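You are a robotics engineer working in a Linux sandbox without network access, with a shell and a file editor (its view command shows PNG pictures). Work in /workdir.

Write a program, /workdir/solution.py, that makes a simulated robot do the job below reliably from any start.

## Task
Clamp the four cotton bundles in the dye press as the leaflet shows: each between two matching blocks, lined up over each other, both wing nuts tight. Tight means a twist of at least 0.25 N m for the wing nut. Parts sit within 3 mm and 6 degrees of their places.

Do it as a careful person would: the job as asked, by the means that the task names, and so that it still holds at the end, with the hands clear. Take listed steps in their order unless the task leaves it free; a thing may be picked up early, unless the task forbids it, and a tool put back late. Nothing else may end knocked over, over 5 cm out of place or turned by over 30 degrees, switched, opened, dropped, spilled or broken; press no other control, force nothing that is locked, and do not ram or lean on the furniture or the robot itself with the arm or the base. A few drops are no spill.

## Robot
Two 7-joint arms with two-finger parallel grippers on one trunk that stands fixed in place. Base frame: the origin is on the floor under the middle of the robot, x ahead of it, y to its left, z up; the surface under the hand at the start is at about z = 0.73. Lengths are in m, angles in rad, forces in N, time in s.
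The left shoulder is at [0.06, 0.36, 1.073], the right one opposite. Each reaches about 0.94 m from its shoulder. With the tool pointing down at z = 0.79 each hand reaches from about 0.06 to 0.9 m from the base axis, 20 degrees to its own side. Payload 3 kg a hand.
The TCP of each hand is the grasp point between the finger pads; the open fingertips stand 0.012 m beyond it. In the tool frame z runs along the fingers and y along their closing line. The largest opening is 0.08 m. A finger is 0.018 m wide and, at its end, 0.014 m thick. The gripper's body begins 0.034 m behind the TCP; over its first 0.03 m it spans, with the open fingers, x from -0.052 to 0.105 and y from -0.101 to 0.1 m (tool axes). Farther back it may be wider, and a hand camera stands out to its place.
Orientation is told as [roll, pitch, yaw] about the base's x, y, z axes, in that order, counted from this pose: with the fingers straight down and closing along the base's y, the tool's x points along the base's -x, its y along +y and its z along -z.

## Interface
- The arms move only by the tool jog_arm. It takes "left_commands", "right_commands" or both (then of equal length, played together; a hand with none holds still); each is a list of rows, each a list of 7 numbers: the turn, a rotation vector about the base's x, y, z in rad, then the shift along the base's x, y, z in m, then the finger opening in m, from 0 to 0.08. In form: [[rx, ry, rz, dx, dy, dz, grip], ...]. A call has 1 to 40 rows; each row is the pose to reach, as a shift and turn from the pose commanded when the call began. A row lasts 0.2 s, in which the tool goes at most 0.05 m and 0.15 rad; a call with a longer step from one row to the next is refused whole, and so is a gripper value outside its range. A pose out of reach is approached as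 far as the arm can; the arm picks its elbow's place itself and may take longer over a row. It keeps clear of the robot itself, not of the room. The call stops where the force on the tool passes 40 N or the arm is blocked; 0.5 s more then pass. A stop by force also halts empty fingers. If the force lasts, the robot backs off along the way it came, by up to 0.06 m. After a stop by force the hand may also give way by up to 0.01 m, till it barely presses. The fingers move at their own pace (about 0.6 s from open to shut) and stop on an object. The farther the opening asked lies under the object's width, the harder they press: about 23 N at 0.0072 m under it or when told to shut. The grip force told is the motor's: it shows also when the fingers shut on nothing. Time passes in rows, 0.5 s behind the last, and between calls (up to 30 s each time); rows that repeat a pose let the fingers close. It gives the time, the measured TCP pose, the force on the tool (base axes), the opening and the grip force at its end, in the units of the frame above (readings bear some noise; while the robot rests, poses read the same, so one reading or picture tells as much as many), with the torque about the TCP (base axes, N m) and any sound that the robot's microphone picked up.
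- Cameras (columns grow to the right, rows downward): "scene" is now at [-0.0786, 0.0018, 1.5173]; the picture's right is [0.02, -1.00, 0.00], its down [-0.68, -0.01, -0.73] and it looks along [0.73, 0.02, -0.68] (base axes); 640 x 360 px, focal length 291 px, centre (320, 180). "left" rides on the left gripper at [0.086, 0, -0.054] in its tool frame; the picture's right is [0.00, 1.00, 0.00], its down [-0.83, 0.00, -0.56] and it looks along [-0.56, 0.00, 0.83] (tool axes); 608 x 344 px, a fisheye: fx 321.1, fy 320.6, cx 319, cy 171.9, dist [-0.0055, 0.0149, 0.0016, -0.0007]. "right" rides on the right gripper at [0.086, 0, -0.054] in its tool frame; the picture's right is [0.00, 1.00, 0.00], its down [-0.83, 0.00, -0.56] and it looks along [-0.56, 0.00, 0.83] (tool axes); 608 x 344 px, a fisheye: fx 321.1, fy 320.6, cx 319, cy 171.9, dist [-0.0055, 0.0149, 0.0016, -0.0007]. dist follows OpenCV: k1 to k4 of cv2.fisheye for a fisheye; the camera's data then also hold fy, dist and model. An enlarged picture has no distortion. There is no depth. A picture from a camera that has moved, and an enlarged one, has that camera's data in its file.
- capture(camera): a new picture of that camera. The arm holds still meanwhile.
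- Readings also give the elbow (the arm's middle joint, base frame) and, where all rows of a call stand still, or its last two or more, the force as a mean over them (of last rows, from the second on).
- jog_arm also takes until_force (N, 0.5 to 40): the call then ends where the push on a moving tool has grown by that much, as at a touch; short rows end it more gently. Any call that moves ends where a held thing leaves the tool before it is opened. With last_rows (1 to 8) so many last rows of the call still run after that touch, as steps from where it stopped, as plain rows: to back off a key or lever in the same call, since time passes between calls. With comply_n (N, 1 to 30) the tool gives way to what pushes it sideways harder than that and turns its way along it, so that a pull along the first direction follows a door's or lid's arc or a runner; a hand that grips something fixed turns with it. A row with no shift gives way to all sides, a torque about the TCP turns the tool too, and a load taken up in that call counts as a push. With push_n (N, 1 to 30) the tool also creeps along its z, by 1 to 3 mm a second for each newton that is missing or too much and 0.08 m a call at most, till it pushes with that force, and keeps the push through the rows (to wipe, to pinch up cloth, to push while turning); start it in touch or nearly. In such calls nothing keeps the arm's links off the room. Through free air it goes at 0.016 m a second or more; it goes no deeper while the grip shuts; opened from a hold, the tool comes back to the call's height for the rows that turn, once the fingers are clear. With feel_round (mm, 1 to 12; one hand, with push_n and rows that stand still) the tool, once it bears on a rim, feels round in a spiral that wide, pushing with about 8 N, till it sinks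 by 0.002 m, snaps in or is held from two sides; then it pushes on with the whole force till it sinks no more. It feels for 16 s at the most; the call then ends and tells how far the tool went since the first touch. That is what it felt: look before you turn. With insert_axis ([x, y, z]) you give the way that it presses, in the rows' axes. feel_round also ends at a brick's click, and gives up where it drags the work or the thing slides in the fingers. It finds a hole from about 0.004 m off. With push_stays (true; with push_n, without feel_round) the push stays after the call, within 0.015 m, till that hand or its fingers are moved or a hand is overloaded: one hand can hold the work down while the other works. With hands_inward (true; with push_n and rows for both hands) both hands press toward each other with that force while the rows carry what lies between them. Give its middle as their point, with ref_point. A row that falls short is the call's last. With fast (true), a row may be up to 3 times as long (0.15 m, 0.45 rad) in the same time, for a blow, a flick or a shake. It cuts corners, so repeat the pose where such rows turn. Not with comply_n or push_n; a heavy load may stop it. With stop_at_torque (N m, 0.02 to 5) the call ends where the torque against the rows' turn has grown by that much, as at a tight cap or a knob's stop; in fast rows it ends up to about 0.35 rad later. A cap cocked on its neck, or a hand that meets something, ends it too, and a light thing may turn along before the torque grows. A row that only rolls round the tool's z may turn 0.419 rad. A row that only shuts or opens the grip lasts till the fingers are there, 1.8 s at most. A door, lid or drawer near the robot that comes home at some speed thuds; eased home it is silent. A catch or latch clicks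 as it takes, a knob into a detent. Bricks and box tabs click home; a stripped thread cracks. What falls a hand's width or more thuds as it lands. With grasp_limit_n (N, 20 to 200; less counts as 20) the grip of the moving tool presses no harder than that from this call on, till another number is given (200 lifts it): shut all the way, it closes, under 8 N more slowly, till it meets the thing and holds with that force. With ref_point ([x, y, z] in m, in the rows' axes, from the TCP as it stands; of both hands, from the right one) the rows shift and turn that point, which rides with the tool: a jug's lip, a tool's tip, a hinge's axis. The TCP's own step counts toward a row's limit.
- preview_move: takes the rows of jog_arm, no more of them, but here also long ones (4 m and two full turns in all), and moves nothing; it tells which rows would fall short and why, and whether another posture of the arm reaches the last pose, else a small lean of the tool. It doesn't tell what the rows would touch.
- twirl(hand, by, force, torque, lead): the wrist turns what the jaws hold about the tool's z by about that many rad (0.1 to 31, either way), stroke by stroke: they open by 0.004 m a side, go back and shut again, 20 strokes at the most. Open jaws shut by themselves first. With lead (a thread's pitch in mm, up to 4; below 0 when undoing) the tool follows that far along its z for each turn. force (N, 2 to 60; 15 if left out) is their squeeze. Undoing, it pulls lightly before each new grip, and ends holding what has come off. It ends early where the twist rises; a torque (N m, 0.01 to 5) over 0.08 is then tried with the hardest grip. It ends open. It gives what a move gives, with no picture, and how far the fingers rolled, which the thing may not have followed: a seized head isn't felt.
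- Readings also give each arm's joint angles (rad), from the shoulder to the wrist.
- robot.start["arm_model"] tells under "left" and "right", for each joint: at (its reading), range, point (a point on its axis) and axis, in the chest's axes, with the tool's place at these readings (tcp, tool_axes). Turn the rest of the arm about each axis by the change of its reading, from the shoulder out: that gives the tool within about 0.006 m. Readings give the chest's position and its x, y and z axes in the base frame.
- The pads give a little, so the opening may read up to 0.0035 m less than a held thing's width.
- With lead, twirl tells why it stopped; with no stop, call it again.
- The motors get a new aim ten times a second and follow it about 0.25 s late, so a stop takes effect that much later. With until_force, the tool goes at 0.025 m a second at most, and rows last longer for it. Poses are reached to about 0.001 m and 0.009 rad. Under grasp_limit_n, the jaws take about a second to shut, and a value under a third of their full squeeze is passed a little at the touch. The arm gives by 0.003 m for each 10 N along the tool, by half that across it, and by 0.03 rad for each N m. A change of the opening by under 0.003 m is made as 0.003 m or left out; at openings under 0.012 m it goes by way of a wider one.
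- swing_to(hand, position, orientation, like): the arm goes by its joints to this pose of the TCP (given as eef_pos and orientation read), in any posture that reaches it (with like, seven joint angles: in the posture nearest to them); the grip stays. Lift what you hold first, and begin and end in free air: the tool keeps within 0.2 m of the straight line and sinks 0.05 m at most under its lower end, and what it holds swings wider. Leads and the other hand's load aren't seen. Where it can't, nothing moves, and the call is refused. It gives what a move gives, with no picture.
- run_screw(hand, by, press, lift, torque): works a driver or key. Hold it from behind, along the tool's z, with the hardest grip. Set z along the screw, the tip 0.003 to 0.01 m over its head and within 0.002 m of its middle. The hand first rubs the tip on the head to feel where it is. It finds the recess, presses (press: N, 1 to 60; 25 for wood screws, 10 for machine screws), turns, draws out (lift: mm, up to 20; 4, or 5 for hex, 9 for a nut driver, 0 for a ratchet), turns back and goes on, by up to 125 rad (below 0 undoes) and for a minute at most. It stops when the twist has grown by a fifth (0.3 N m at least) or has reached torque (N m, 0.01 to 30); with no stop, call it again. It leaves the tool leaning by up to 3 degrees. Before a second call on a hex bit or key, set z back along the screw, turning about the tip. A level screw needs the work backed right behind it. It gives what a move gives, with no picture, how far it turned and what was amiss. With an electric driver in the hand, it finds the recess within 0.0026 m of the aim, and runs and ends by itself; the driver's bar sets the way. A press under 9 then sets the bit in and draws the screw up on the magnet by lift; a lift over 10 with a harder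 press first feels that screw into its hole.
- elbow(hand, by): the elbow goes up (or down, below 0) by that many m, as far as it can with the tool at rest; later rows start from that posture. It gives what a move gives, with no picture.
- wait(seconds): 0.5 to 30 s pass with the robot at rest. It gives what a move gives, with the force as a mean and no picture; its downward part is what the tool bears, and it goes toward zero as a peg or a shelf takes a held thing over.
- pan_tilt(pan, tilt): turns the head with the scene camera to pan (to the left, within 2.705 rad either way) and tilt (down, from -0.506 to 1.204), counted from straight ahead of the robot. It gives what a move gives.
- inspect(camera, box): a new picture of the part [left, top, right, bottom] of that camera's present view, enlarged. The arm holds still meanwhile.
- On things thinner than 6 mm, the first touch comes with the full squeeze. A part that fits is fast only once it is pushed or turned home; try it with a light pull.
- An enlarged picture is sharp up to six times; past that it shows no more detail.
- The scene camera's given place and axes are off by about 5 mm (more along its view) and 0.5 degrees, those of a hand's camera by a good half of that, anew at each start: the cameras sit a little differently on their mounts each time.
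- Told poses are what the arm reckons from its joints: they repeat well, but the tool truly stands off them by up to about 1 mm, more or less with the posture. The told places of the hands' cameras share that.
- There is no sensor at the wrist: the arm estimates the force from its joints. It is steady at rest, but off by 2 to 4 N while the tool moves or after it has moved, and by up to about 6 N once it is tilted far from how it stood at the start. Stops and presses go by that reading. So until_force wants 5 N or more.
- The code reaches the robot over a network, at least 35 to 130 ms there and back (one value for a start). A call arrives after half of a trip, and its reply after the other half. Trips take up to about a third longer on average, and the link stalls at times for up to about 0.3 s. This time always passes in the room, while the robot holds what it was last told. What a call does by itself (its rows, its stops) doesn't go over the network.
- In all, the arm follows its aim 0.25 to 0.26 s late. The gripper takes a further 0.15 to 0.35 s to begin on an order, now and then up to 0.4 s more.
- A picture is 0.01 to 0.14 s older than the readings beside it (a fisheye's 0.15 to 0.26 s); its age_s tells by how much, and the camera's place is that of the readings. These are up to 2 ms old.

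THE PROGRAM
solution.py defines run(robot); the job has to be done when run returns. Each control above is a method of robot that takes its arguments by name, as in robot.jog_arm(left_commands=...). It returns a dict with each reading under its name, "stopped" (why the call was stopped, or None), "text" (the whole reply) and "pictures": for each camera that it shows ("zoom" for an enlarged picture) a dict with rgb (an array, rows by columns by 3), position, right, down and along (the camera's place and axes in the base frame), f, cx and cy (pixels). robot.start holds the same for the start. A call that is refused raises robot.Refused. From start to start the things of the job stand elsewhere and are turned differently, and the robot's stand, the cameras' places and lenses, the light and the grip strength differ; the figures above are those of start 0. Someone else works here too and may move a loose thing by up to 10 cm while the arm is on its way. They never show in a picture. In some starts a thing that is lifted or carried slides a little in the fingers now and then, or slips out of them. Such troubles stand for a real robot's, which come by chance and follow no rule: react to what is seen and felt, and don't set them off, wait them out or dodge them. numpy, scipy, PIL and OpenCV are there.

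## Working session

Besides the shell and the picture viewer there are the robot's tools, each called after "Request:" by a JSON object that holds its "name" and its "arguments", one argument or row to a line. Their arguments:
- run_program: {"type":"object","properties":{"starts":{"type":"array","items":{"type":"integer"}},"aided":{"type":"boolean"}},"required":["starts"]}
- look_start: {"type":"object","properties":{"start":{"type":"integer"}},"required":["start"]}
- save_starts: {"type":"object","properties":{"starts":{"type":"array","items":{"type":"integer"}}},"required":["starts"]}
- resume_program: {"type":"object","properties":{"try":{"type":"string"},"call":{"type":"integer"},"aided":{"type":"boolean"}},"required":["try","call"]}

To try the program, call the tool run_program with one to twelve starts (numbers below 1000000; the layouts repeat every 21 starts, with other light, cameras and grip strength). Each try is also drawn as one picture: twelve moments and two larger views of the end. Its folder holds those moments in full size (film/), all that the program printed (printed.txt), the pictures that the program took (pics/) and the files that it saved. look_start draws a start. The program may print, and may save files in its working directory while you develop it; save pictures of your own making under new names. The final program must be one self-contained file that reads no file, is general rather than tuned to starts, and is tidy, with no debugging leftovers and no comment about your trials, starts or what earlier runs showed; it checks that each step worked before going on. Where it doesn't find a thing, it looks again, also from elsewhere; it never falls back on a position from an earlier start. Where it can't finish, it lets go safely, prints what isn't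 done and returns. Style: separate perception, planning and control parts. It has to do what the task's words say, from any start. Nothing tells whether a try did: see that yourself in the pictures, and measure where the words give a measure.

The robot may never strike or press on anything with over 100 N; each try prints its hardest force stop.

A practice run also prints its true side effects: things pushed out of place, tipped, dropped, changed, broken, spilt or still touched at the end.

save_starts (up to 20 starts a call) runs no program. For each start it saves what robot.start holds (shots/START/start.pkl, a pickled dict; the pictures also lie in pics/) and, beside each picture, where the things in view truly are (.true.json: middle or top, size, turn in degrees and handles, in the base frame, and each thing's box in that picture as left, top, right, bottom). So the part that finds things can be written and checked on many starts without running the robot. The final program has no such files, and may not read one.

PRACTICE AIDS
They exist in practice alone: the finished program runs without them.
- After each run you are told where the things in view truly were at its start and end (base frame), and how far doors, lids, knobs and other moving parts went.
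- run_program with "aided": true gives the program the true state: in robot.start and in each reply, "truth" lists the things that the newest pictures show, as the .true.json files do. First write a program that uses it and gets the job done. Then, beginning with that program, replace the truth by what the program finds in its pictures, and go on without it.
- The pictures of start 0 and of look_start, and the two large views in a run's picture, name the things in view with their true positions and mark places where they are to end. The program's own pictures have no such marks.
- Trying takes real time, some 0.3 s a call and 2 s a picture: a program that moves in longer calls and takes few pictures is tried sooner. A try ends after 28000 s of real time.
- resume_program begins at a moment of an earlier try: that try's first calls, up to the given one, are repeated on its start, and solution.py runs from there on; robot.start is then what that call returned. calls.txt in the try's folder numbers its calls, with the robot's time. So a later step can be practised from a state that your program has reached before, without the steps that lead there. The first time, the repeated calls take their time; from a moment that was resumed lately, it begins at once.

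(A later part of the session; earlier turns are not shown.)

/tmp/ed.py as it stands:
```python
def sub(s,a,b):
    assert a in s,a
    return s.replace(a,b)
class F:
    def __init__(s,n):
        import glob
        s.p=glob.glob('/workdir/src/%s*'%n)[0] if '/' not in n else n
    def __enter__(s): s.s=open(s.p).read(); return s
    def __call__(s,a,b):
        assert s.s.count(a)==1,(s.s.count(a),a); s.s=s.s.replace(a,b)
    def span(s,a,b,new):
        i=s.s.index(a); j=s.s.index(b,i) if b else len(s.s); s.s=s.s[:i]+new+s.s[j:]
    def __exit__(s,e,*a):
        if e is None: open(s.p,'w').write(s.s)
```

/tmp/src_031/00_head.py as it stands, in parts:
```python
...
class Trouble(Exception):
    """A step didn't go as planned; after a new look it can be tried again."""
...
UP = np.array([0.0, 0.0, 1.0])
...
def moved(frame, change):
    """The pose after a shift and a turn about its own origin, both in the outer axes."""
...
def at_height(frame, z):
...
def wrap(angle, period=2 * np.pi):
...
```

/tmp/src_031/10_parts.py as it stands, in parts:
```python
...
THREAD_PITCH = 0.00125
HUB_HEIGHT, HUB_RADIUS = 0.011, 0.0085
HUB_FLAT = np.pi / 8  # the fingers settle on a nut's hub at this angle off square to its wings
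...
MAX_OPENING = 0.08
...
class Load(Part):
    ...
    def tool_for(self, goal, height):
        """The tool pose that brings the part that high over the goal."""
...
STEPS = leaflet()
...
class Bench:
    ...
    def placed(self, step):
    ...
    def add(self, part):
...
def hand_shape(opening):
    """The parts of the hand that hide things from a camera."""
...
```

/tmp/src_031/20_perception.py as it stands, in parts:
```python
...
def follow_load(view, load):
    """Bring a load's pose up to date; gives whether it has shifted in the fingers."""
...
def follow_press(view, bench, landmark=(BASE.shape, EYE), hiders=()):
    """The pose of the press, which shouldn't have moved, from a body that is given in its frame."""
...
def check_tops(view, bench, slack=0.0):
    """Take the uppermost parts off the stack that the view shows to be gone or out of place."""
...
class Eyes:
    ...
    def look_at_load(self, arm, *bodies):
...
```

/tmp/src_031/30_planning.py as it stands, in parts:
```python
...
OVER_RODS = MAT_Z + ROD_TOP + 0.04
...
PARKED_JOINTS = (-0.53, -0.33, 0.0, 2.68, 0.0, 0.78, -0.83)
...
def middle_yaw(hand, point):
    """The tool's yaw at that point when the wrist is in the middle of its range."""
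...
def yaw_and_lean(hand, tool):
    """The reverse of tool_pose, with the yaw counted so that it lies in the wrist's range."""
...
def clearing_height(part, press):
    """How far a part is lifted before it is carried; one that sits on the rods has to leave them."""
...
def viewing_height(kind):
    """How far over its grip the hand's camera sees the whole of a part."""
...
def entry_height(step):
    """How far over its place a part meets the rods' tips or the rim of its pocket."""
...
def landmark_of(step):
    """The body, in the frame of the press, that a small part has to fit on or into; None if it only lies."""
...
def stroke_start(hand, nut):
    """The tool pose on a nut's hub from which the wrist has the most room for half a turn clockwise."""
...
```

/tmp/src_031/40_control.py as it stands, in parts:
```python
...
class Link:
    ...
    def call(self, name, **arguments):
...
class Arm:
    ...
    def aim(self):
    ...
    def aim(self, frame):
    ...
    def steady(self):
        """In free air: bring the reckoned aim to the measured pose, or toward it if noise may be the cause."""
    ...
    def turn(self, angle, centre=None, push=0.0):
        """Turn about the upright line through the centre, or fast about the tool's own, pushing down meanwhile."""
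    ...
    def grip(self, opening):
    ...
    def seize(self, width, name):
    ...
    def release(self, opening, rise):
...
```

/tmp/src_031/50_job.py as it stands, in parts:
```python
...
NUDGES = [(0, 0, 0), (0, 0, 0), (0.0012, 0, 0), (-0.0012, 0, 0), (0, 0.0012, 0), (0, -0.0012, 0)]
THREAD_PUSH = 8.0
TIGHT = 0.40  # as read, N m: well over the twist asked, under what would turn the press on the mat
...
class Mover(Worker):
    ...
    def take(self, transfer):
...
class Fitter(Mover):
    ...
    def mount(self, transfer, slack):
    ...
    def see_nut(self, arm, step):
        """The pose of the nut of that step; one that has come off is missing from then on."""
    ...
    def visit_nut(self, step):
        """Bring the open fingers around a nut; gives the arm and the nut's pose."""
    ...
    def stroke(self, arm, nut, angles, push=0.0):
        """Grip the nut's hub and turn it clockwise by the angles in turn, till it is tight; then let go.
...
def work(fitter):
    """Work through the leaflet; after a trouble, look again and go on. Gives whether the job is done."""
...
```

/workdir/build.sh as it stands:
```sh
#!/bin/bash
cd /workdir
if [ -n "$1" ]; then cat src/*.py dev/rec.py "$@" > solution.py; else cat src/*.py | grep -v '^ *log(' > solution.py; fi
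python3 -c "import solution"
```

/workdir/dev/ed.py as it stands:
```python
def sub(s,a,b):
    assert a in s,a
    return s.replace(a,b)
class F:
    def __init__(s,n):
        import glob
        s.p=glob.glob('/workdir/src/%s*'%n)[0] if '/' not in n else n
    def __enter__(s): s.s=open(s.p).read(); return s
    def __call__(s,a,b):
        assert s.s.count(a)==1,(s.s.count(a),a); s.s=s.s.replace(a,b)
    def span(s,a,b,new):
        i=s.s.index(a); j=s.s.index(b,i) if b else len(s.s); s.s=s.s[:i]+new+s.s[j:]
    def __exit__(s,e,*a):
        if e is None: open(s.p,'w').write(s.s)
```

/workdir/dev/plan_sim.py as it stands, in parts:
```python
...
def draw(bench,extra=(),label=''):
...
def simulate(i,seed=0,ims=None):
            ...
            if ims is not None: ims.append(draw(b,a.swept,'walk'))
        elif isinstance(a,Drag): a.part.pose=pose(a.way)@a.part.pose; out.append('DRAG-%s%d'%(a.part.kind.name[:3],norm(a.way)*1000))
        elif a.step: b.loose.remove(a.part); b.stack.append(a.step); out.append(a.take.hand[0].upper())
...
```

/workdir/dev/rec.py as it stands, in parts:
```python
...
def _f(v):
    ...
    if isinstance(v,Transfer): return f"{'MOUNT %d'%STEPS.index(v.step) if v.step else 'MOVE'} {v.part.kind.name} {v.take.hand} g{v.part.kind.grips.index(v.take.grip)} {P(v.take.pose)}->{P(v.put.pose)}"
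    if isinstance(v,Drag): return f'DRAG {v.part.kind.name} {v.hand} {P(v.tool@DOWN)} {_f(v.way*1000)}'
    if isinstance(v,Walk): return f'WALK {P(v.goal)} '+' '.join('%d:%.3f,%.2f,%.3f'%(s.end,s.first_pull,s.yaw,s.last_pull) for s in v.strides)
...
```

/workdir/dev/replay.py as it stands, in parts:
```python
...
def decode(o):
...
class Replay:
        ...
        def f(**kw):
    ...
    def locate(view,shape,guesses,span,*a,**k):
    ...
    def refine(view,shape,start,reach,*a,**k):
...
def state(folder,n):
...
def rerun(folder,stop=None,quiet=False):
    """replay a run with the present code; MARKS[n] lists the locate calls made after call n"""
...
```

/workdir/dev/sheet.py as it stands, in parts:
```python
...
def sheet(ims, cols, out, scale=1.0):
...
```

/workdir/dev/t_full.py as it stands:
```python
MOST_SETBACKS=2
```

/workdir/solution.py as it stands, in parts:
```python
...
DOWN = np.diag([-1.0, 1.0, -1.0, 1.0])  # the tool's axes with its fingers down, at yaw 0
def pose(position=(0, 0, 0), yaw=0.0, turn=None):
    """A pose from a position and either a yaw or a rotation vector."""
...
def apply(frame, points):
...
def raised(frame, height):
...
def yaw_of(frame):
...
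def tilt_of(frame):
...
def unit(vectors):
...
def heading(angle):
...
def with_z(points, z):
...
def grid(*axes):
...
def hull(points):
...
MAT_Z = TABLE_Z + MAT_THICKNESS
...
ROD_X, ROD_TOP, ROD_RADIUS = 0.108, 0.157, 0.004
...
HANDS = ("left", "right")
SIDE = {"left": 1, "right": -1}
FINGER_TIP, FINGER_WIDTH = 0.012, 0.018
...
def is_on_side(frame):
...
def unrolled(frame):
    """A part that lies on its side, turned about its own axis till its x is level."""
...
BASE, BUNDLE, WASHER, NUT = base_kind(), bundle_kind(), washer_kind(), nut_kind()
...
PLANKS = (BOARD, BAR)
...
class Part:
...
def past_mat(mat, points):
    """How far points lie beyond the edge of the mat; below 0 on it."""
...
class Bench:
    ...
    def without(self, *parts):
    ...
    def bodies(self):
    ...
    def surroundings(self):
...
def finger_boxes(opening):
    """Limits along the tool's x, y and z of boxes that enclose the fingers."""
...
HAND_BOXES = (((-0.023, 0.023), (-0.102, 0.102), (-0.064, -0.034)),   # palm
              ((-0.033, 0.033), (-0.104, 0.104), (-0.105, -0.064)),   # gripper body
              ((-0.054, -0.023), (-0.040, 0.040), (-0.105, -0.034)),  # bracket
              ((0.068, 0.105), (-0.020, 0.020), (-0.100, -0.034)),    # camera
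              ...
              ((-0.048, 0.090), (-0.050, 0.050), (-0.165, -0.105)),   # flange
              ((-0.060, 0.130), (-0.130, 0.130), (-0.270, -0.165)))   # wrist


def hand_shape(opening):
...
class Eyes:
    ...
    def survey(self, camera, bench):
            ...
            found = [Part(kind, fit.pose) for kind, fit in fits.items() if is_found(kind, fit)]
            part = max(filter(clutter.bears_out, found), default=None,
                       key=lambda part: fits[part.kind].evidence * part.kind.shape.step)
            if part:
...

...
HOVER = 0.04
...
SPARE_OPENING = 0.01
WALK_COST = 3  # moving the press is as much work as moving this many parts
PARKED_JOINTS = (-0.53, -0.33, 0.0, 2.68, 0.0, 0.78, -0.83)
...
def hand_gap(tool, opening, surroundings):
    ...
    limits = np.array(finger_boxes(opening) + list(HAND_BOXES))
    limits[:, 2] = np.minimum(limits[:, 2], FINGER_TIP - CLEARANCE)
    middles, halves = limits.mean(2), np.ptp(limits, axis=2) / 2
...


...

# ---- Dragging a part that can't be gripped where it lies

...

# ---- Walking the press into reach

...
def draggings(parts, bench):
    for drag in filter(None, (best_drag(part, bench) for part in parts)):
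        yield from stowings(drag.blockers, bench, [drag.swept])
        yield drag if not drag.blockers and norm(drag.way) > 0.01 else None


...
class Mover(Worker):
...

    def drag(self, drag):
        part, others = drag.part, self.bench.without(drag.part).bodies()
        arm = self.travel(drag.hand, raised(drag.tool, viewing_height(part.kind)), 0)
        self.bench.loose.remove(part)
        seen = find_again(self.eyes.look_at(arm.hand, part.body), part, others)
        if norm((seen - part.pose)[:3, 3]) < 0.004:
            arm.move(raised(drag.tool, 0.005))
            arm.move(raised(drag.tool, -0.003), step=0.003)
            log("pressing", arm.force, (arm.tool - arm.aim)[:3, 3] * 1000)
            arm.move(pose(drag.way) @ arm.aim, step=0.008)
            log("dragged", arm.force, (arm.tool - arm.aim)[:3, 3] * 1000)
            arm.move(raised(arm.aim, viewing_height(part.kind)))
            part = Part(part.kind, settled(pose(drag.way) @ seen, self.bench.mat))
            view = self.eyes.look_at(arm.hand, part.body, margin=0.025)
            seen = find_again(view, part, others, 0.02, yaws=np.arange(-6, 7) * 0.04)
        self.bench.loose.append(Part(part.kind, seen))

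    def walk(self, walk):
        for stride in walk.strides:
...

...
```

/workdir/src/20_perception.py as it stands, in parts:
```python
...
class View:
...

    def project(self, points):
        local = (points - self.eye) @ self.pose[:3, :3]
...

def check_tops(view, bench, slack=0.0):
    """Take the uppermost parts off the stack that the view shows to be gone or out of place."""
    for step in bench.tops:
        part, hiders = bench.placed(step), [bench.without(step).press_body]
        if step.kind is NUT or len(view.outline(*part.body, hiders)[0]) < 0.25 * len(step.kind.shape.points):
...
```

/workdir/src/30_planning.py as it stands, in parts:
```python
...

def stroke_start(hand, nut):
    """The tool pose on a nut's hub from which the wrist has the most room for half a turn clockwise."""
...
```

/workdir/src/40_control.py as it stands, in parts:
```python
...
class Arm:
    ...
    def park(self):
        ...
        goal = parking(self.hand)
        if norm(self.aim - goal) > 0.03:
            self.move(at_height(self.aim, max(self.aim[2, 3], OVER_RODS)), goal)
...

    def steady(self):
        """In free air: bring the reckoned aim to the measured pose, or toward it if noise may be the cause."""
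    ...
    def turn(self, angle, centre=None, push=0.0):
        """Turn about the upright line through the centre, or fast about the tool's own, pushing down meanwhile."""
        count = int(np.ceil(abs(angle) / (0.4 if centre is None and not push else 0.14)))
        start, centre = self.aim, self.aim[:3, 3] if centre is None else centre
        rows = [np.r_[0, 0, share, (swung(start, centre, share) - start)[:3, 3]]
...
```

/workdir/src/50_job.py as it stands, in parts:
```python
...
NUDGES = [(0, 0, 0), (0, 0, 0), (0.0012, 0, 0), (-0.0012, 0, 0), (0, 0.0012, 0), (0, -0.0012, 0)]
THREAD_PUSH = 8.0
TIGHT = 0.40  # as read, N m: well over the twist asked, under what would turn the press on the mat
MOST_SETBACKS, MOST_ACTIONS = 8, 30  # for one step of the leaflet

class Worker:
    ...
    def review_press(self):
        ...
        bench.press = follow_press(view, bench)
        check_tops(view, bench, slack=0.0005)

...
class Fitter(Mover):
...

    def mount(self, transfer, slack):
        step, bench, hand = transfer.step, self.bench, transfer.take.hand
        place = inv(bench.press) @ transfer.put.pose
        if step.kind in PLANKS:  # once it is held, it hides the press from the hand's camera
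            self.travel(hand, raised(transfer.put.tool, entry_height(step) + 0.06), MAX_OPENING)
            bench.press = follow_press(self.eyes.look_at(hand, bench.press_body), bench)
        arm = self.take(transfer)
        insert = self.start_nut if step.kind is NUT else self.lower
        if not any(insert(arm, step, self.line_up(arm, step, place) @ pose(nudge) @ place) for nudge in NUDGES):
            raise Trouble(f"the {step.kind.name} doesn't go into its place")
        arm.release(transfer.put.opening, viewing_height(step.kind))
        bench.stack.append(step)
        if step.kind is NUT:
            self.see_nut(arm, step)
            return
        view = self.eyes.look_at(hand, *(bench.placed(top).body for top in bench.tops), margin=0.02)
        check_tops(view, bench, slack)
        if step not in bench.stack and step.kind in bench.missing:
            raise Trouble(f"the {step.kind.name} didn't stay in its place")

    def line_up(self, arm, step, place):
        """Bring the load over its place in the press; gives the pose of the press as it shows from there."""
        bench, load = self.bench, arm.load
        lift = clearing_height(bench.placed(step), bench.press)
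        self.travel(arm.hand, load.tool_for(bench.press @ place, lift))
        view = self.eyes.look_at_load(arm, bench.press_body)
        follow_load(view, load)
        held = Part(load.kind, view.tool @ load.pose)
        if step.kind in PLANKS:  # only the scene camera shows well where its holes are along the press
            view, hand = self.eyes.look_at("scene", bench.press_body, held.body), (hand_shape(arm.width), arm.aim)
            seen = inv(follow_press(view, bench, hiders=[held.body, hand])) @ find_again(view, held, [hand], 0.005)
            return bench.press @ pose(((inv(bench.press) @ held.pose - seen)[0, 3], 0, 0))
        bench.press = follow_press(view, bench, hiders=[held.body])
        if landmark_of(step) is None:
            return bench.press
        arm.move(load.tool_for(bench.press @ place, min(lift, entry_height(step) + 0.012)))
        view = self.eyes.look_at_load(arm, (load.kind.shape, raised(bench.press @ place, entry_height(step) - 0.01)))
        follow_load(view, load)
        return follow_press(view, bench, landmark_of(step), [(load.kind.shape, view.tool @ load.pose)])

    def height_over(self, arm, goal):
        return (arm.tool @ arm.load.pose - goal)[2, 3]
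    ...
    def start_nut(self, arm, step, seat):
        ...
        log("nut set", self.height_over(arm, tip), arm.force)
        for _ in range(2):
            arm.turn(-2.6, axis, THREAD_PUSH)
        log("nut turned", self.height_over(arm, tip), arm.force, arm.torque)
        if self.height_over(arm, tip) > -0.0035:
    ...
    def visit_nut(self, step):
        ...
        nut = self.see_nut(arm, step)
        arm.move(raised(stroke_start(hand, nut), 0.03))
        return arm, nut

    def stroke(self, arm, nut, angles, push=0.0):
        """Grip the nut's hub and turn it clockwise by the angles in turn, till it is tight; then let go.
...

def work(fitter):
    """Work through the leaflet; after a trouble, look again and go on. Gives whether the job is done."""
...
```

```bash
cd /workdir && PYTHONPATH=dev python3 - <<'E'
from ed import *
with F('30') as f:
    f.span('# ---- Dragging a part', '# ---- Walking the press', '''# ---- Dragging a plank that is too far off to be gripped

@dataclass
class Drag:
    """At the tool pose a corner of the shut fingers is hooked into a plank's hole; it pulls along the way."""
    part: Part
    hand: str
    tool: np.ndarray
    way: np.ndarray
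    swept: list
    blockers: list


def hook_poses(hand, hole):
    """Tool poses with one corner of the shut fingers at the hole, leaning more and more."""
    for lean, side in product(np.arange(0.4, 0.95, 0.1), (-1, 1)):
        corner = np.array([-FINGER_WIDTH / 2, side * 0.0125, FINGER_TIP])
        yield tool_pose(hole, bearing(hand, hole) + np.pi) @ pose(turn=(0, lean, 0)) @ pose(yaw=0.4 * side) @ pose(-corner)


def trailing(frame, end, way, trail):
    """The poses of a plank whose hole is pulled along the way, while it swings about a point that far behind."""
    hole, pivot = apply(frame, [(end * ROD_X, 0, 0), (end * (ROD_X - trail), 0, 0)])
    for spot in np.linspace(hole, hole + way, 2 + int(norm(way) / 0.02)):
        ahead = unit(spot - pivot)
        pivot = spot - trail * ahead
        yield pose(spot - ROD_X * ahead, np.arctan2(end * ahead[1], end * ahead[0]))


def drag_of(part, end, way, bench):
    """The drag by the hole at that end; None if it is out of reach or something fixed is in the way."""
    fixed, hole = replace(bench, loose=[]).surroundings(), apply(part.pose, (end * ROD_X, 0, part.kind.height))
    swept = [Part(part.kind, frame).footprint for trail in TRAILS for frame in trailing(part.pose, end, way, trail)]
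    if in_the_way(swept[1:], [bench.base], 0.003):
        return None
    hand = nearer_hand(hole)
    tools = [tool for tool in hook_poses(hand, hole) if all(
        strain(hand, frame) < np.inf and hand_gap(raised(frame, -HOOK_DEPTH), 0, fixed) > CLEARANCE
        for frame in between(hand, [tool, tool, pose(way) @ tool], 0.02, 1))]
    if not tools:
        return None
    tool = min(tools, key=lambda tool: strain(hand, tool) + tilt_of(tool @ DOWN))
    points = apply(tool, np.concatenate([grid(*np.linspace(*np.transpose(box), 6).T) for box in finger_boxes(0) + list(HAND_BOXES)]))
    low = points[points[:, 2] < MAT_Z + NUT.height + HOOK_DEPTH + CLEARANCE]
    swept.append(hull(np.r_[low, low + way]))
    return Drag(part, hand, tool, way, swept, in_the_way(swept, bench.without(part).loose, 0.007))


def best_drag(part, bench):
    """The shortest drag, past the fewest other parts, after which a plank can be gripped with ease."""
    fixed = replace(bench, loose=[]).surroundings()

    def is_handy(frame):
        rest = Part(part.kind, frame)
        return (past_mat(bench.mat, apply(frame, [(-ROD_X, 0, 0), (ROD_X, 0, 0)])).max() < -0.01
                and any(strain(hold.hand, hold.tool) == 0 for hold in holds(rest, fixed, HANDS, firm_grips(rest))))

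    drags = []
    for end, yaw in product((-1, 1), yaw_of(bench.mat) + np.arange(-5, 6) * np.pi / 12):
        ways = (with_z(-length * heading(yaw), 0) for length in np.arange(0.03, 0.3, 0.01))
        way = next((way for way in ways if is_handy([*trailing(part.pose, end, way, TRAILS[0])][-1])), None)
        drags.append(way is not None and drag_of(part, end, way, bench))
    return min(filter(None, drags), key=lambda drag: norm(drag.way) + 0.02 * len(drag.blockers), default=None)


''')
    f('''(best_drag(part, bench) for part in parts)):
        yield from stowings(drag.blockers, bench, [drag.swept])
        yield drag if not drag.blockers and norm(drag.way) > 0.01 else None''','''(best_drag(part, bench) for part in parts if part.kind in PLANKS)):
        yield from stowings(drag.blockers, bench, drag.swept)
        yield None if drag.blockers else drag''')
    f('''WALK_COST = 3 ''','''HOOK_DEPTH = 0.004
TRAILS = (0.15, 0.24)  # a dragged plank swings about a point between these distances behind the hook
WALK_COST = 3 ''')
    f('FINGER_TIP - CLEARANCE)','FINGER_TIP - CLEARANCE - 0.001)')
with F('50') as f:
    f.span('    def drag(self, drag):','    def walk(self','''    def drag(self, drag):
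        part = drag.part
        arm = self.travel(drag.hand, raised(drag.tool, HOVER), 0)
        self.bench.loose.remove(part)
        seen = find_again(self.eyes.look_at(arm.hand, part.body), part, self.bench.bodies())
        tool = seen @ inv(part.pose) @ drag.tool
        arm.move(raised(tool, 0.004), step=0.02)
        arm.move(raised(tool, -HOOK_DEPTH), step=0.003)
        log("pressing", arm.force, (arm.tool - arm.aim)[:3, 3] * 1000)
        arm.move(pose(drag.way) @ arm.aim, step=0.008)
        log("dragged", arm.force, (arm.tool - arm.aim)[:3, 3] * 1000)
        arm.move(raised(arm.aim, HOVER))
        self.seek_missing()

''')
E
./build.sh dev/t_full.py; python3 - <<'E'
import sys,time; sys.path.insert(0,'dev')
from replay import *
from solution import *
import plan_sim as P
ims=[]
job=state('runs/031_start2',289); b=job.bench
for k in PLANKS:
    p=[p for p in b.loose if p.kind is k][0]
    t=time.time(); d=best_drag(p,b); print(time.time()-t)
    print(S._f(d),[x.kind.name for x in d.blockers],posture(d.hand,d.tool))
    c=apply(d.tool,grid((-.009,.009),(-.014,.014),(.012,))); print(c)
    ims.append(P.draw(b,d.swept))
sheet(ims,2,'/tmp/s.png')
E
```

```text
1.3528556823730469
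DRAG middle board left (0.928 0.426 0.768 y-152 t34) [-197.7 -198.3 0.0] ['square block', 'square block', 'round block', 'round block'] (np.float64(0.7048655701614361), np.float64(-1.9394486630160475), np.float64(0.5241097129444959))
[[0.922 0.435 0.751]
 [0.933 0.41  0.757]
 [0.935 0.443 0.76 ]
 [0.946 0.418 0.766]]
1.6709022521972656Traceback (most recent call last):
  File "<stdin>", line 10, in <module>
AttributeError: 'NoneType' object has no attribute 'blockers'
```

View /tmp/s.png

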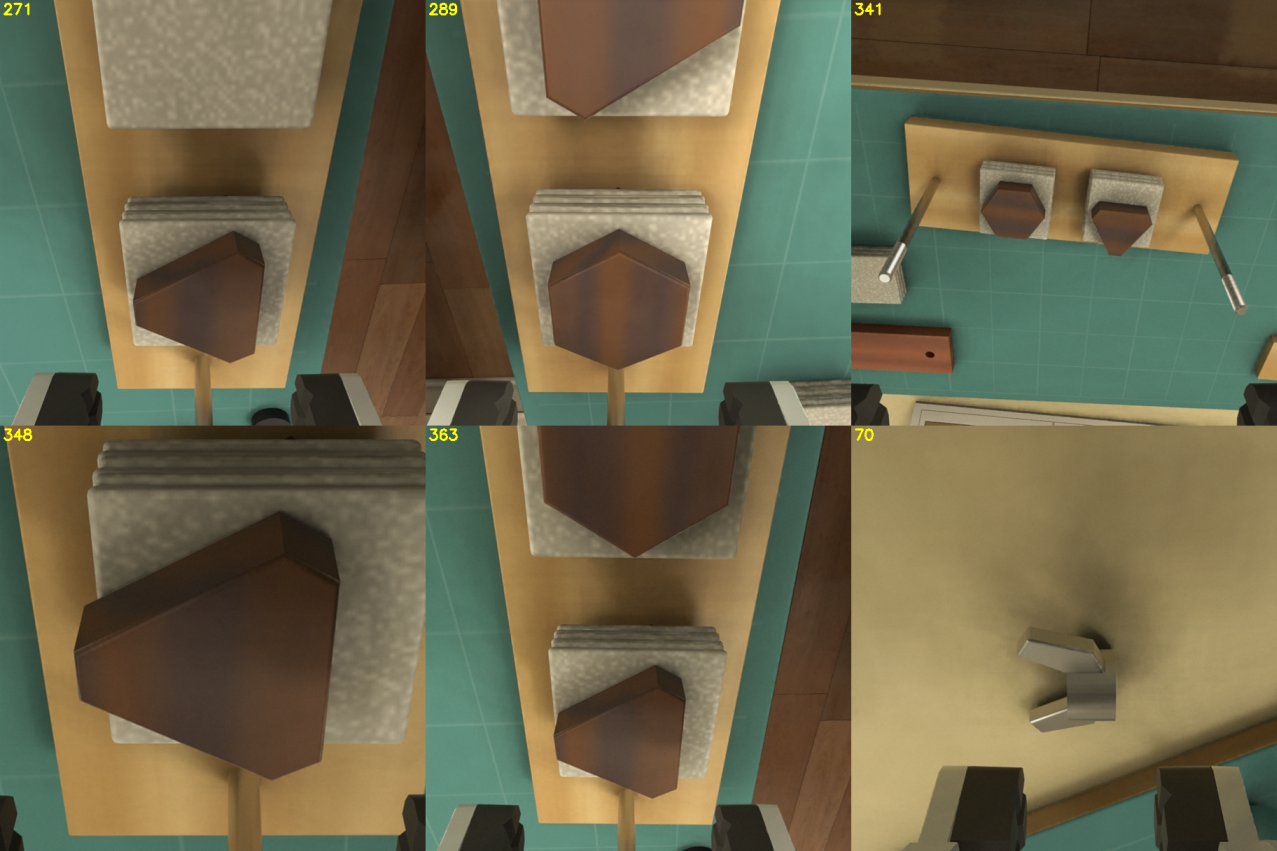

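```bash
cd /workdir && PYTHONPATH=dev python3 - <<'E'
from ed import *
with F('30') as f:
    f.span('@dataclass\nclass Drag', 'def trailing', '''@dataclass
class Drag:
    """A corner of the shut fingers hooks into a plank's hole and pulls it along; the path is the tool's."""
    part: Part
    hand: str
    path: list
    swept: list
    blockers: list


def hook_pose(hand, hole, side):
    """The tool pose with that corner of the shut fingers at the hole, leaning no more than it has to."""
    corner = np.array([-FINGER_WIDTH / 2, side * 0.0125, FINGER_TIP])
    tools = [tool_pose(hole, bearing(hand, hole) + np.pi) @ pose(turn=(0, lean, 0)) @ pose(yaw=0.4 * side) @ pose(-corner)
             for lean in np.arange(0.45, 0.9, 0.04)]
    return min(tools, key=lambda tool: strain(hand, tool) + 4 * tilt_of(tool @ DOWN))


''')
    f.span('    hand = nearer_hand(hole)\n','def best_drag','''    hand = nearer_hand(hole)
    for side in (-SIDE[hand], SIDE[hand]):
        path = [raised(hook_pose(hand, spot, side), -HOOK_DEPTH) for spot in np.linspace(hole, hole + way, 8)]
        if all(strain(hand, tool) < np.inf and hand_gap(tool, 0, fixed) > CLEARANCE for tool in path):
            points = np.concatenate([apply(tool, HAND_POINTS) for tool in path])
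            swept.append(hull(points[points[:, 2] < MAT_Z + NUT.height + 0.005]))
            return Drag(part, hand, path, swept, in_the_way(swept, bench.without(part).loose, 0.007))
    return None


''')
    f('''key=lambda drag: norm(drag.way) + 0.02 * len(drag.blockers), default=None)''','''default=None,
               key=lambda drag: norm((drag.path[-1] - drag.path[0])[:3, 3]) + 0.02 * len(drag.blockers))''')
with F('10') as f:
    f('''(-0.270, -0.165)))   # wrist
''','''(-0.270, -0.165)))   # wrist
HAND_POINTS = np.concatenate([grid(*(np.linspace(*limits, 7) for limits in box)) for box in [*finger_boxes(0), *HAND_BOXES]])
''')
with F('50') as f:
    f('raised(drag.tool, HOVER)','raised(drag.path[0], HOVER)')
    f.span('        tool = seen @ inv(part.pose) @ drag.tool','        log("dragged"','''        path = [seen @ inv(part.pose) @ tool for tool in drag.path]
        arm.move(raised(path[0], 2 * HOOK_DEPTH), step=0.02)
        arm.move(path[0], step=0.003)
        log("pressing", arm.force, (arm.tool - arm.aim)[:3, 3] * 1000)
        arm.move(*path[1:], step=0.008)
''')
with F('dev/rec.py') as f:
    f("{P(v.tool@DOWN)} {_f(v.way*1000)}","{P(v.path[0]@DOWN)}->{P(v.path[-1]@DOWN)}")
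with F('dev/plan_sim.py') as f:
    f("a.part.pose=pose(a.way)@a.part.pose; out.append('DRAG-%s%d'%(a.part.kind.name[:3],norm(a.way)*1000))","""
            way=(a.path[-1]-a.path[0])[:3,3]*[1,1,0]; end=np.sign(apply(inv(a.part.pose),a.path[0][:3,3])[0])
            a.part.pose=[*trailing(a.part.pose,end,way,TRAILS[0])][-1]; out.append('DRAG-%s%d'%(a.part.kind.name[:3],norm(way)*1000))
            if ims is not None: ims.append(draw(b,a.swept,'drag'))""")
E
./build.sh dev/t_full.py; rm /tmp/s.png; python3 - <<'E'
import sys,time; sys.path.insert(0,'dev')
from replay import *
from solution import *
import plan_sim as P
ims=[]
job=state('runs/031_start2',289); b=job.bench
for k in PLANKS:
    p=[p for p in b.loose if p.kind is k][0]
    t=time.time(); d=best_drag(p,b); print(time.time()-t)
    print(S._f(d),[x.kind.name for x in d.blockers],posture(d.hand,d.path[0]))
    ims.append(P.draw(b,d.swept))
sheet(ims,2,'/tmp/s.png')
E
```

```text
1.4007296562194824
DRAG middle board left (0.925 0.209 0.765 y-166 t37)->(0.745 0.258 0.764 y-164 t25) ['square block', 'round block'] (np.float64(0.7104573770745212), np.float64(-1.9386355501683967), np.float64(0.49615549188075136))
1.668787956237793
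DRAG clamp bar right (0.929 -0.375 0.766 y155 t30)->(0.737 -0.323 0.766 y159 t25) ['cotton bundle', 'cotton bundle'] (np.float64(0.7100082683391034), np.float64(1.941722316213319), np.float64(0.6475003695207768))
```

View /tmp/s.png

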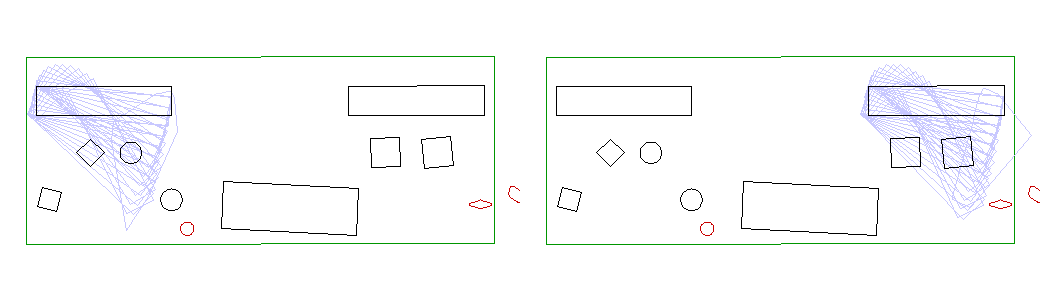

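```bash
cd /workdir && PYTHONPATH=dev python3 - <<'E'
from ed import *
with F('30') as f:
    f('strain(hand, tool) + 4 * tilt_of','strain(hand, tool) + 1.5 * tilt_of')
    f.span('def stroke_start',None,'''def plan_stroke(hand, nut):
    """The tool pose on a nut's hub, and how far the wrist can turn clockwise from there: half a turn at most."""
    hub = nut[:3, 3] + UP * (FINGER_TIP + 0.0035)
    middle = middle_yaw(hand, hub)
    roll = 1 + wrap(yaw_of(nut) - HUB_FLAT - middle - 1, np.pi)
    return tool_pose(hub, middle + roll), min(np.pi, roll + 2.3)


''')
with F('20') as f:
    f('def check_tops(view, bench, slack=0.0):','def check_tops(view, bench, slack, others=()):')
    f('[bench.without(step).press_body]','[bench.without(step).press_body, *others]')
with F('40') as f:
    f.span('        if norm(self.aim - goal) > 0.03:','    def steady','''        if norm(self.aim - goal) < 0.03:
            return
        try:
            self.move(at_height(self.aim, max(self.aim[2, 3], OVER_RODS)), goal)
        except Trouble:  # a joint may be at its end; from high enough the arm can swing there
            self.move(at_height(self.aim, OVER_RODS + 0.06))
        self.link.call("swing_to", hand=self.hand, position=(goal[:3, 3] - self.link.offsets[self.hand]).tolist(),
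                       orientation=[0.0, 0.0, float(yaw_of(goal @ DOWN))], like=list(PARKED_JOINTS))
        self.aim = goal
        self.steady()

''')
    f('''        count = int(np.ceil(abs(angle) / (0.4 if centre is None and not push else 0.14)))
''','''        if abs(angle) > 3.15:
            angle /= 2
            self.turn(angle, centre, push)
        count = 1 + int(abs(angle) / (0.4 if centre is None and not push else 0.14))
''')
with F('50') as f:
    f('''        for _ in range(2):
            arm.turn(-2.6, axis, THREAD_PUSH)
''','''        arm.turn(-5.2, axis, THREAD_PUSH)
''')
    f('''        for _ in range(2):
            arm.turn(2.6, axis)
''','''        arm.turn(5.2, axis)
''')
    f('raised(stroke_start(hand, nut), 0.03)','raised(plan_stroke(hand, nut)[0], 0.03)')
    f.span('    def stroke(self','def work(','''    def stroke(self, arm, nut, longest_step=np.pi, push=0.0):
        """Grip the nut's hub, turn it clockwise till it is tight or the wrist's room is used up, and let go.

        Gives its new pose and the last twist.
        """
        start, room = plan_stroke(arm.hand, nut)
        arm.move(pose((start - arm.aim)[:3, 3]) @ arm.aim)
        arm.turn(yaw_and_lean(arm.hand, start)[0] - yaw_and_lean(arm.hand, arm.aim)[0])
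        arm.seize(2 * HUB_RADIUS, NUT.name)
        twist = 0.0
        while room > 0.05 and twist < TIGHT:
            angle = min(room, longest_step if twist < TIGHT / 2 else FINE_TURN)
            arm.turn(-angle, push=push)
            nut = moved(nut, (0, 0, -THREAD_PITCH * angle / (2 * np.pi), 0, 0, -angle))
            room, twist = room - angle, arm.torque
            log("twist", "%.2f %.2f" % (angle, arm.torque), (arm.tool - arm.aim)[:3, 3] * 1000)
        nut = moved(nut, np.r_[0.4 * (arm.tool - arm.aim)[:2, 3], 0, 0, 0, 0])
        arm.grip(0.05)
        arm.steady()
        return nut, twist

    def run_down(self, step):
        """Spin a nut down to just over its washer, pushing it on while it doesn't follow the thread."""
        arm, nut = self.visit_nut(step)
        push = 0.0
        for _ in range(8):
            count = int((nut[2, 3] - self.bench.placed(step).pose[2, 3] - 0.0012) / (THREAD_PITCH / 2))
            before, twist = nut[2, 3], 0.0
            for _ in range(min(4, count)):
                if twist < 0.7 * TIGHT:
                    nut, twist = self.stroke(arm, nut, push=push)
            if count < 1 or twist >= 0.7 * TIGHT:
                arm.move(raised(arm.aim, HOVER))
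                return
            seen = self.see_nut(arm, step)
            nut = pose((*nut[:2, 3], seen[2, 3]), yaw_of(seen))
            push = THREAD_PUSH * (count > 2 and before - nut[2, 3] < 0.0008)
        raise Trouble("the wing nut doesn't run down its thread")

    def tighten(self):
        """Run both nuts down, then tighten them in turn till each is still tight after the other."""
        nuts = [step for step in STEPS if step.kind is NUT]
        for step in nuts[::-1]:
            self.run_down(step)
        seated, in_a_row = set(), 0
        for step in nuts * 12:
            arm, nut = self.visit_nut(step)
            twist = self.stroke(arm, nut, FINE_TURN if step in seated else 0.3)[1]
            arm.move(raised(arm.aim, HOVER))
            in_a_row = in_a_row + 1 if twist >= TIGHT else 0
            if in_a_row:
                seated.add(step)
            if in_a_row == 4:
                return
        raise Trouble("the wing nuts don't get tight")


''')
    f('''THREAD_PUSH = 8.0
''','''THREAD_PUSH = 8.0
FINE_TURN = 0.12
''')
    f.span('    def mount(self','    def height_over','''    def mount(self, transfer, slack):
        """Fit a part; with more slack, the parts count as in place a little farther off."""
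        step, bench, hand = transfer.step, self.bench, transfer.take.hand
        place = inv(bench.press) @ transfer.put.pose
        if step.kind in PLANKS:  # once it is held, it hides the press from the hand's camera
            self.travel(hand, raised(transfer.put.tool, entry_height(step) + 0.06), MAX_OPENING)
            bench.press = follow_press(self.eyes.look_at(hand, bench.press_body), bench)
        arm = self.take(transfer)
        insert = self.start_nut if step.kind is NUT else self.lower
        if not any(insert(arm, step, self.line_up(arm, step, place, slack) @ pose(nudge) @ place) for nudge in NUDGES):
            raise Trouble(f"the {step.kind.name} doesn't go into its place")
        arm.release(transfer.put.opening, viewing_height(step.kind))
        bench.stack.append(step)
        if step.kind is NUT:
            self.see_nut(arm, step)
            return
        view = self.eyes.look_at(hand, *(bench.placed(top).body for top in bench.tops), margin=0.02)
        check_tops(view, bench, slack)
        if step not in bench.stack and step.kind in bench.missing:
            raise Trouble(f"the {step.kind.name} didn't stay in its place")

    def line_up(self, arm, step, place, slack):
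        """Bring the load over its place and check what it will cover; gives the pose of the press to aim by."""
        bench, load, count = self.bench, arm.load, len(self.bench.stack)
        lift = clearing_height(bench.placed(step), bench.press)
        self.travel(arm.hand, load.tool_for(bench.press @ place, lift))
        view = self.eyes.look_at_load(arm, bench.press_body)
        follow_load(view, load)
        held, hand = Part(load.kind, view.tool @ load.pose), (hand_shape(arm.width), view.tool)
        if step.kind in PLANKS:  # only the scene camera shows well where its holes are along the press
            view = self.eyes.look_at("scene", bench.press_body, held.body)
            view.shift(bench.press @ inv(follow_press(view, bench, hiders=[held.body, hand])))
            miss = inv(bench.press) @ (held.pose - find_again(view, held, [hand], 0.005))
            press = bench.press @ pose((miss[0, 3], 0, 0))
        else:
            press = bench.press = follow_press(view, bench, hiders=[held.body])
        check_tops(view, bench, slack + 0.0005, [held.body, hand])
        if len(bench.stack) < count:
            raise Trouble(f"what the {step.kind.name} is to lie on has been moved")
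        if landmark_of(step) is None:
            return press
        arm.move(load.tool_for(press @ place, min(lift, entry_height(step) + 0.012)))
        view = self.eyes.look_at_load(arm, (load.kind.shape, raised(press @ place, entry_height(step) - 0.01)))
        follow_load(view, load)
        return follow_press(view, bench, landmark_of(step), [(load.kind.shape, view.tool @ load.pose)])

''')
with F('20') as f:
    f('''    def project(self, points):''','''    def shift(self, change):
        self.pose = change @ self.pose
        self.eye = self.pose[:3, 3]

    def project(self, points):''')
with F('50') as f:
    f('check_tops(view, bench, slack=0.0005)','check_tops(view, bench, 0.0005)')
E
./build.sh dev/t_full.py; cat /tmp/ps_?.txt | wc -l; grep -h -o "DRAG-[a-z]*\|STUCK.*" /tmp/ps_?.txt | sort | uniq -c
cat > /tmp/r.py <<'E'
import sys; sys.path.insert(0,'/workdir/dev')
from replay import *
oc=S.check_tops; on=[0]
def ct(view,bench,slack,others=()):
    on[0]=bool(others); oc(view,bench,slack,others); on[0]=0
S.check_tops=ct
ol=S.log
S.log=lambda *a: ol(*a) if on[0] or a[0]=='TROUBLE' else None
rerun(sys.argv[1])
E
for s in 0 5; do python3 /tmp/r.py runs/031_start$s | tr '\n' ';'; echo; done
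```

```text
22
     12 DRAG-cla
     10 DRAG-mid
190 top 0.99/69 [0.2 -0.3 0.2] [-0.0 0.1 -0.1];213 top 0.99/72 [-0.2 0.5 0.1] [0.0 -0.1 0.4];232 top 1.00/80 [0.4 -0.9 0.1] [0.1 -0.2 -0.2];252 top 1.00/105 [0.5 -0.7 0.0] [-0.3 0.0 -0.2];270 top 1.00/100 [0.3 0.4 0.1] [0.2 0.0 0.3];292 top 1.00/83 [0.7 -0.6 -0.0] [0.1 0.5 0.2];292 top 1.00/86 [1.1 0.8 -0.0] [0.1 0.3 -0.2];313 top 0.99/171 [0.7 -0.1 0.1] [-0.3 0.5 -0.0];396 top 0.98/245 [0.8 -0.4 -0.0] [0.1 0.4 0.0];396 top 0.97/101 [1.4 -0.6 -0.0] [-0.1 0.0 -0.2];396 top 0.98/130 [0.4 0.7 0.0] [0.1 -0.1 -0.2];414 top 1.00/92 [-0.6 -0.3 0.1] [0.2 0.1 -0.3];438 top 0.94/260 [1.0 -0.3 0.0] [-0.2 0.3 -0.2];438 top 1.00/90 [0.8 0.7 0.0] [0.3 0.3 0.4];461 top 0.99/233 [0.5 -0.5 -0.0] [-0.0 0.7 -0.2];END End('diverged at 474: wait vs jog_arm') 473;
93 top 0.96/69 [0.5 -0.0 0.1] [-0.2 -0.5 -0.2];116 top 0.89/72 [-0.3 0.6 0.1] [0.1 0.2 0.1];135 top 1.00/112 [0.7 -0.8 0.0] [0.3 0.1 0.1];153 top 1.00/108 [0.6 -0.7 0.0] [-0.3 0.2 0.5];153 top 1.00/66 [0.2 0.2 0.1] [0.4 0.1 -0.0];173 top 1.00/101 [0.3 -0.5 0.1] [0.0 -0.3 -0.3];195 top 1.00/83 [1.1 0.5 -0.0] [-0.1 0.7 0.2];195 top 0.95/86 [0.0 0.6 -0.0] [-0.1 0.8 -0.6];END End('diverged at 206: swing_to vs wait') 205;
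```

```bash
cd /workdir && python3 - <<'E'
import sys,time; sys.path.insert(0,'dev')
from replay import *
from solution import *
job=state('runs/031_start2',80); truth=[p for p in job.bench.loose if p.kind is NUT and is_on_side(p.pose)][0].pose
job=state('runs/031_start2',52); R=job.link.robot
for _,_,o in R.log[:70]: job.link.readings.update(o)
v=job.eyes.view('right',decode(R.log[69][2])['pictures']['zoom'])
print(truth)
ims=[]
g=unrolled(truth)
for r in (0,-.29,.29):
    f=locate(v,NUT.shape,[g@pose(yaw=r)],0.02,LYING); print(r,f.support,f.pose[:3,3],f.pose[2,:3]); ims.append(draw(v,[(NUT.shape,f.pose)],scale=3)[700:1300,600:1300])
sheet(ims,3,'/tmp/s.png',0.7)
E
```

```text
[[ 0.4954  0.1696  0.852   0.7321]
 [ 0.8032  0.284  -0.5236 -0.463 ]
 [-0.3307  0.9437  0.0044  0.7378]
 [ 0.      0.      0.      1.    ]]
0 0.3356164383561644 [ 0.7466 -0.4432  0.7378] [-0.0679  0.9898  0.1255]
-0.29 0.42948717948717946 [ 0.7328 -0.4639  0.7378] [-0.2719  0.9514 -0.1444]
0.29 0.384 [ 0.742  -0.4423  0.7378] [ 0.4159  0.9093 -0.0138]
```

View /tmp/s.png

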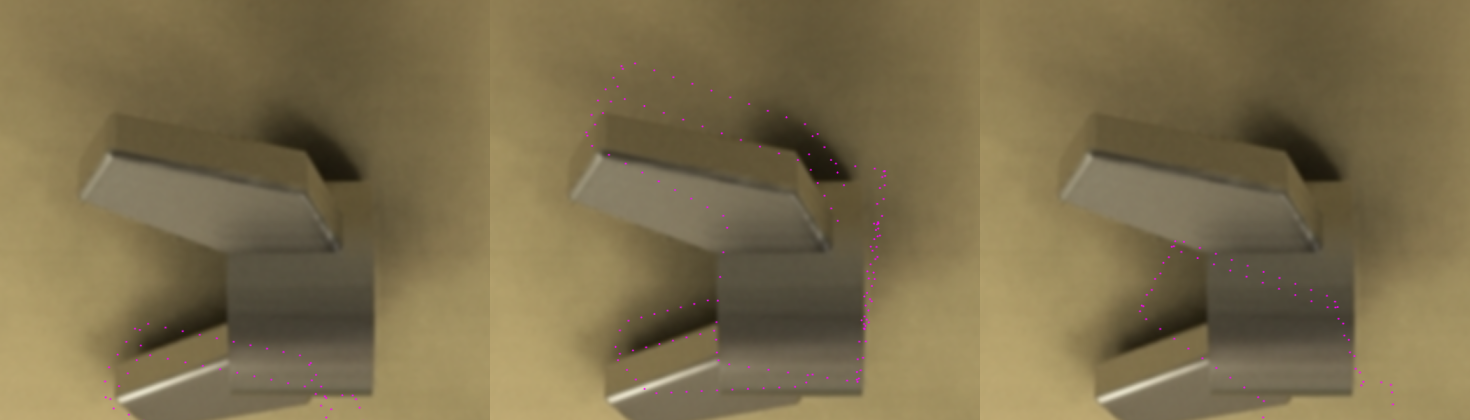

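```bash
cd /workdir && PYTHONPATH=dev python3 - <<'E'
from ed import *
with F('20') as f:
    f('''    fits = [refine(view, shape, start, max(0.0015, span / 5), spread, hiders)
            for start in search(view, shape, guesses, span, hiders, axes)[:tries]]
''','''    fits = []
    for start in search(view, shape, guesses, span, hiders, axes)[:tries]:
        fits.append(refine(view, shape, start, max(0.0015, span / 5), spread, hiders))
        if fits[-1].support < 0.85:
            fits += [refine(view, shape, nearer, 0.001, spread, hiders)
                     for nearer in search(view, shape, [start], span / 4, hiders, axes)]
''')
E
./build.sh dev/t_full.py; python3 - <<'E'
import sys,time; sys.path.insert(0,'dev')
from replay import *
from solution import *
job=state('runs/031_start2',80); truth=[p for p in job.bench.loose if p.kind is NUT and is_on_side(p.pose)][0].pose
job=state('runs/031_start2',52); R=job.link.robot
for _,_,o in R.log[:70]: job.link.readings.update(o)
v=job.eyes.view('right',decode(R.log[69][2])['pictures']['zoom'])
g=unrolled(truth)
for span in (0.02,0.012,0.004):
  for r in (0,-.29,.29):
    f=locate(v,NUT.shape,[g@pose(yaw=r)],span,LYING); print(span,r,f.support,f.pose[:3,3],f.pose[2,:3])
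E
```

```text
0.02 0 0.3356164383561644 [ 0.7466 -0.4432  0.7378] [-0.0679  0.9898  0.1255]
0.02 -0.29 0.9152542372881356 [ 0.7342 -0.4632  0.7378] [-0.2897  0.9571  0.0001]
0.02 0.29 0.384 [ 0.742  -0.4423  0.7378] [ 0.4159  0.9093 -0.0138]
0.012 0 0.44166666666666665 [ 0.7322 -0.4662  0.7378] [-0.0906  0.9956 -0.0232]
0.012 -0.29 0.8983050847457628 [ 0.7342 -0.4632  0.7378] [-0.2904  0.9569  0.0007]
0.012 0.29 0.22077922077922077 [ 0.7224 -0.4737  0.7378] [0.1814 0.9725 0.146 ]
0.004 0 0.42276422764227645 [ 0.7313 -0.4679  0.7378] [-0.031   0.9993 -0.0191]
0.004 -0.29 0.8983050847457628 [ 0.7342 -0.4632  0.7378] [-0.2904  0.9569  0.0006]
0.004 0.29 0.4444444444444444 [ 0.7337 -0.4631  0.7378] [ 0.1273  0.99   -0.0613]
```

```bash
cd /workdir && printf "MOST_SETBACKS=2\nFROM='/workdir/runs/031_start2/state_289.pkl'\nSTOP=lambda job:len(job.bench.stack)>=7\n" > dev/t_x.py && ./build.sh dev/t_x.py
```

```text
(no output)
```

Request:
{"name": "resume_program", "arguments": {
  "try": "031_start2",
  "call": 289
}}

```text
start 2: the program ran to its end; ended at 669 s after 132 calls; force stops 0; side effects: none; picture: runs/034_start2/film.png
truly, at the start (base frame, m): press base middle [0.864, 0.025, 0.817], turned -90.0 degrees; middle board middle [0.923, 0.325, 0.745], turned -90.0 degrees; clamp bar middle [0.924, -0.275, 0.746], turned -90.0 degrees; triangle block middle [0.737, 0.273, 0.746], turned -90.0 degrees; triangle block middle [0.827, 0.194, 0.746], turned -120.0 degrees; cotton bundle middle [0.729, -0.216, 0.748], turned -96.0 degrees; hexagon block middle [0.823, 0.43, 0.746], turned -65.0 degrees; hexagon block middle [0.733, 0.351, 0.746], turned -95.0 degrees; cotton bundle middle [0.73, -0.316, 0.748], turned -92.0 degrees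; round block middle [0.823, 0.274, 0.746], turned -40.0 degrees; round block middle [0.733, 0.195, 0.746], turned -70.0 degrees; cotton bundle middle [0.824, -0.215, 0.748], turned -88.0 degrees; square block middle [0.733, 0.429, 0.746], turned -15.0 degrees; square block middle [0.823, 0.352, 0.746], turned -45.0 degrees; cotton bundle middle [0.825, -0.315, 0.748], turned -84.0 degrees; thick washer middle [0.677, 0.165, 0.743], turned 100.0 degrees
truly, at the end (base frame, m): press base middle [0.716, -0.032, 0.817], turned -93.0 degrees; middle board middle [0.716, -0.033, 0.813], turned -92.0 degrees; clamp bar middle [0.924, -0.275, 0.746], turned -90.0 degrees; triangle block middle [0.722, 0.01, 0.8], turned -93.0 degrees; cotton bundle middle [0.717, 0.01, 0.784], turned -93.0 degrees; hexagon block middle [0.715, -0.074, 0.8], turned -93.0 degrees; hexagon block middle [0.715, -0.074, 0.767], turned -93.0 degrees; cotton bundle middle [0.715, -0.073, 0.784], turned -93.0 degrees; round block middle [0.745, 0.512, 0.737], turned -40.0 degrees; round block middle [0.733, 0.195, 0.746], turned -70.0 degrees; cotton bundle middle [0.824, -0.215, 0.748], turned -88.0 degrees; square block middle [0.733, 0.429, 0.746], turned -15.0 degrees; square block middle [0.703, 0.354, 0.746], turned -60.0 degrees; cotton bundle middle [0.825, -0.315, 0.748], turned -84.0 degrees; thick washer middle [0.677, 0.165, 0.743], turned 100.0 degrees; thick washer middle [0.714, -0.527, 0.734], turned 60.0 degrees
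Looking again: what the middle board is to lie on has been moved
halted at 7
cpu 10
```

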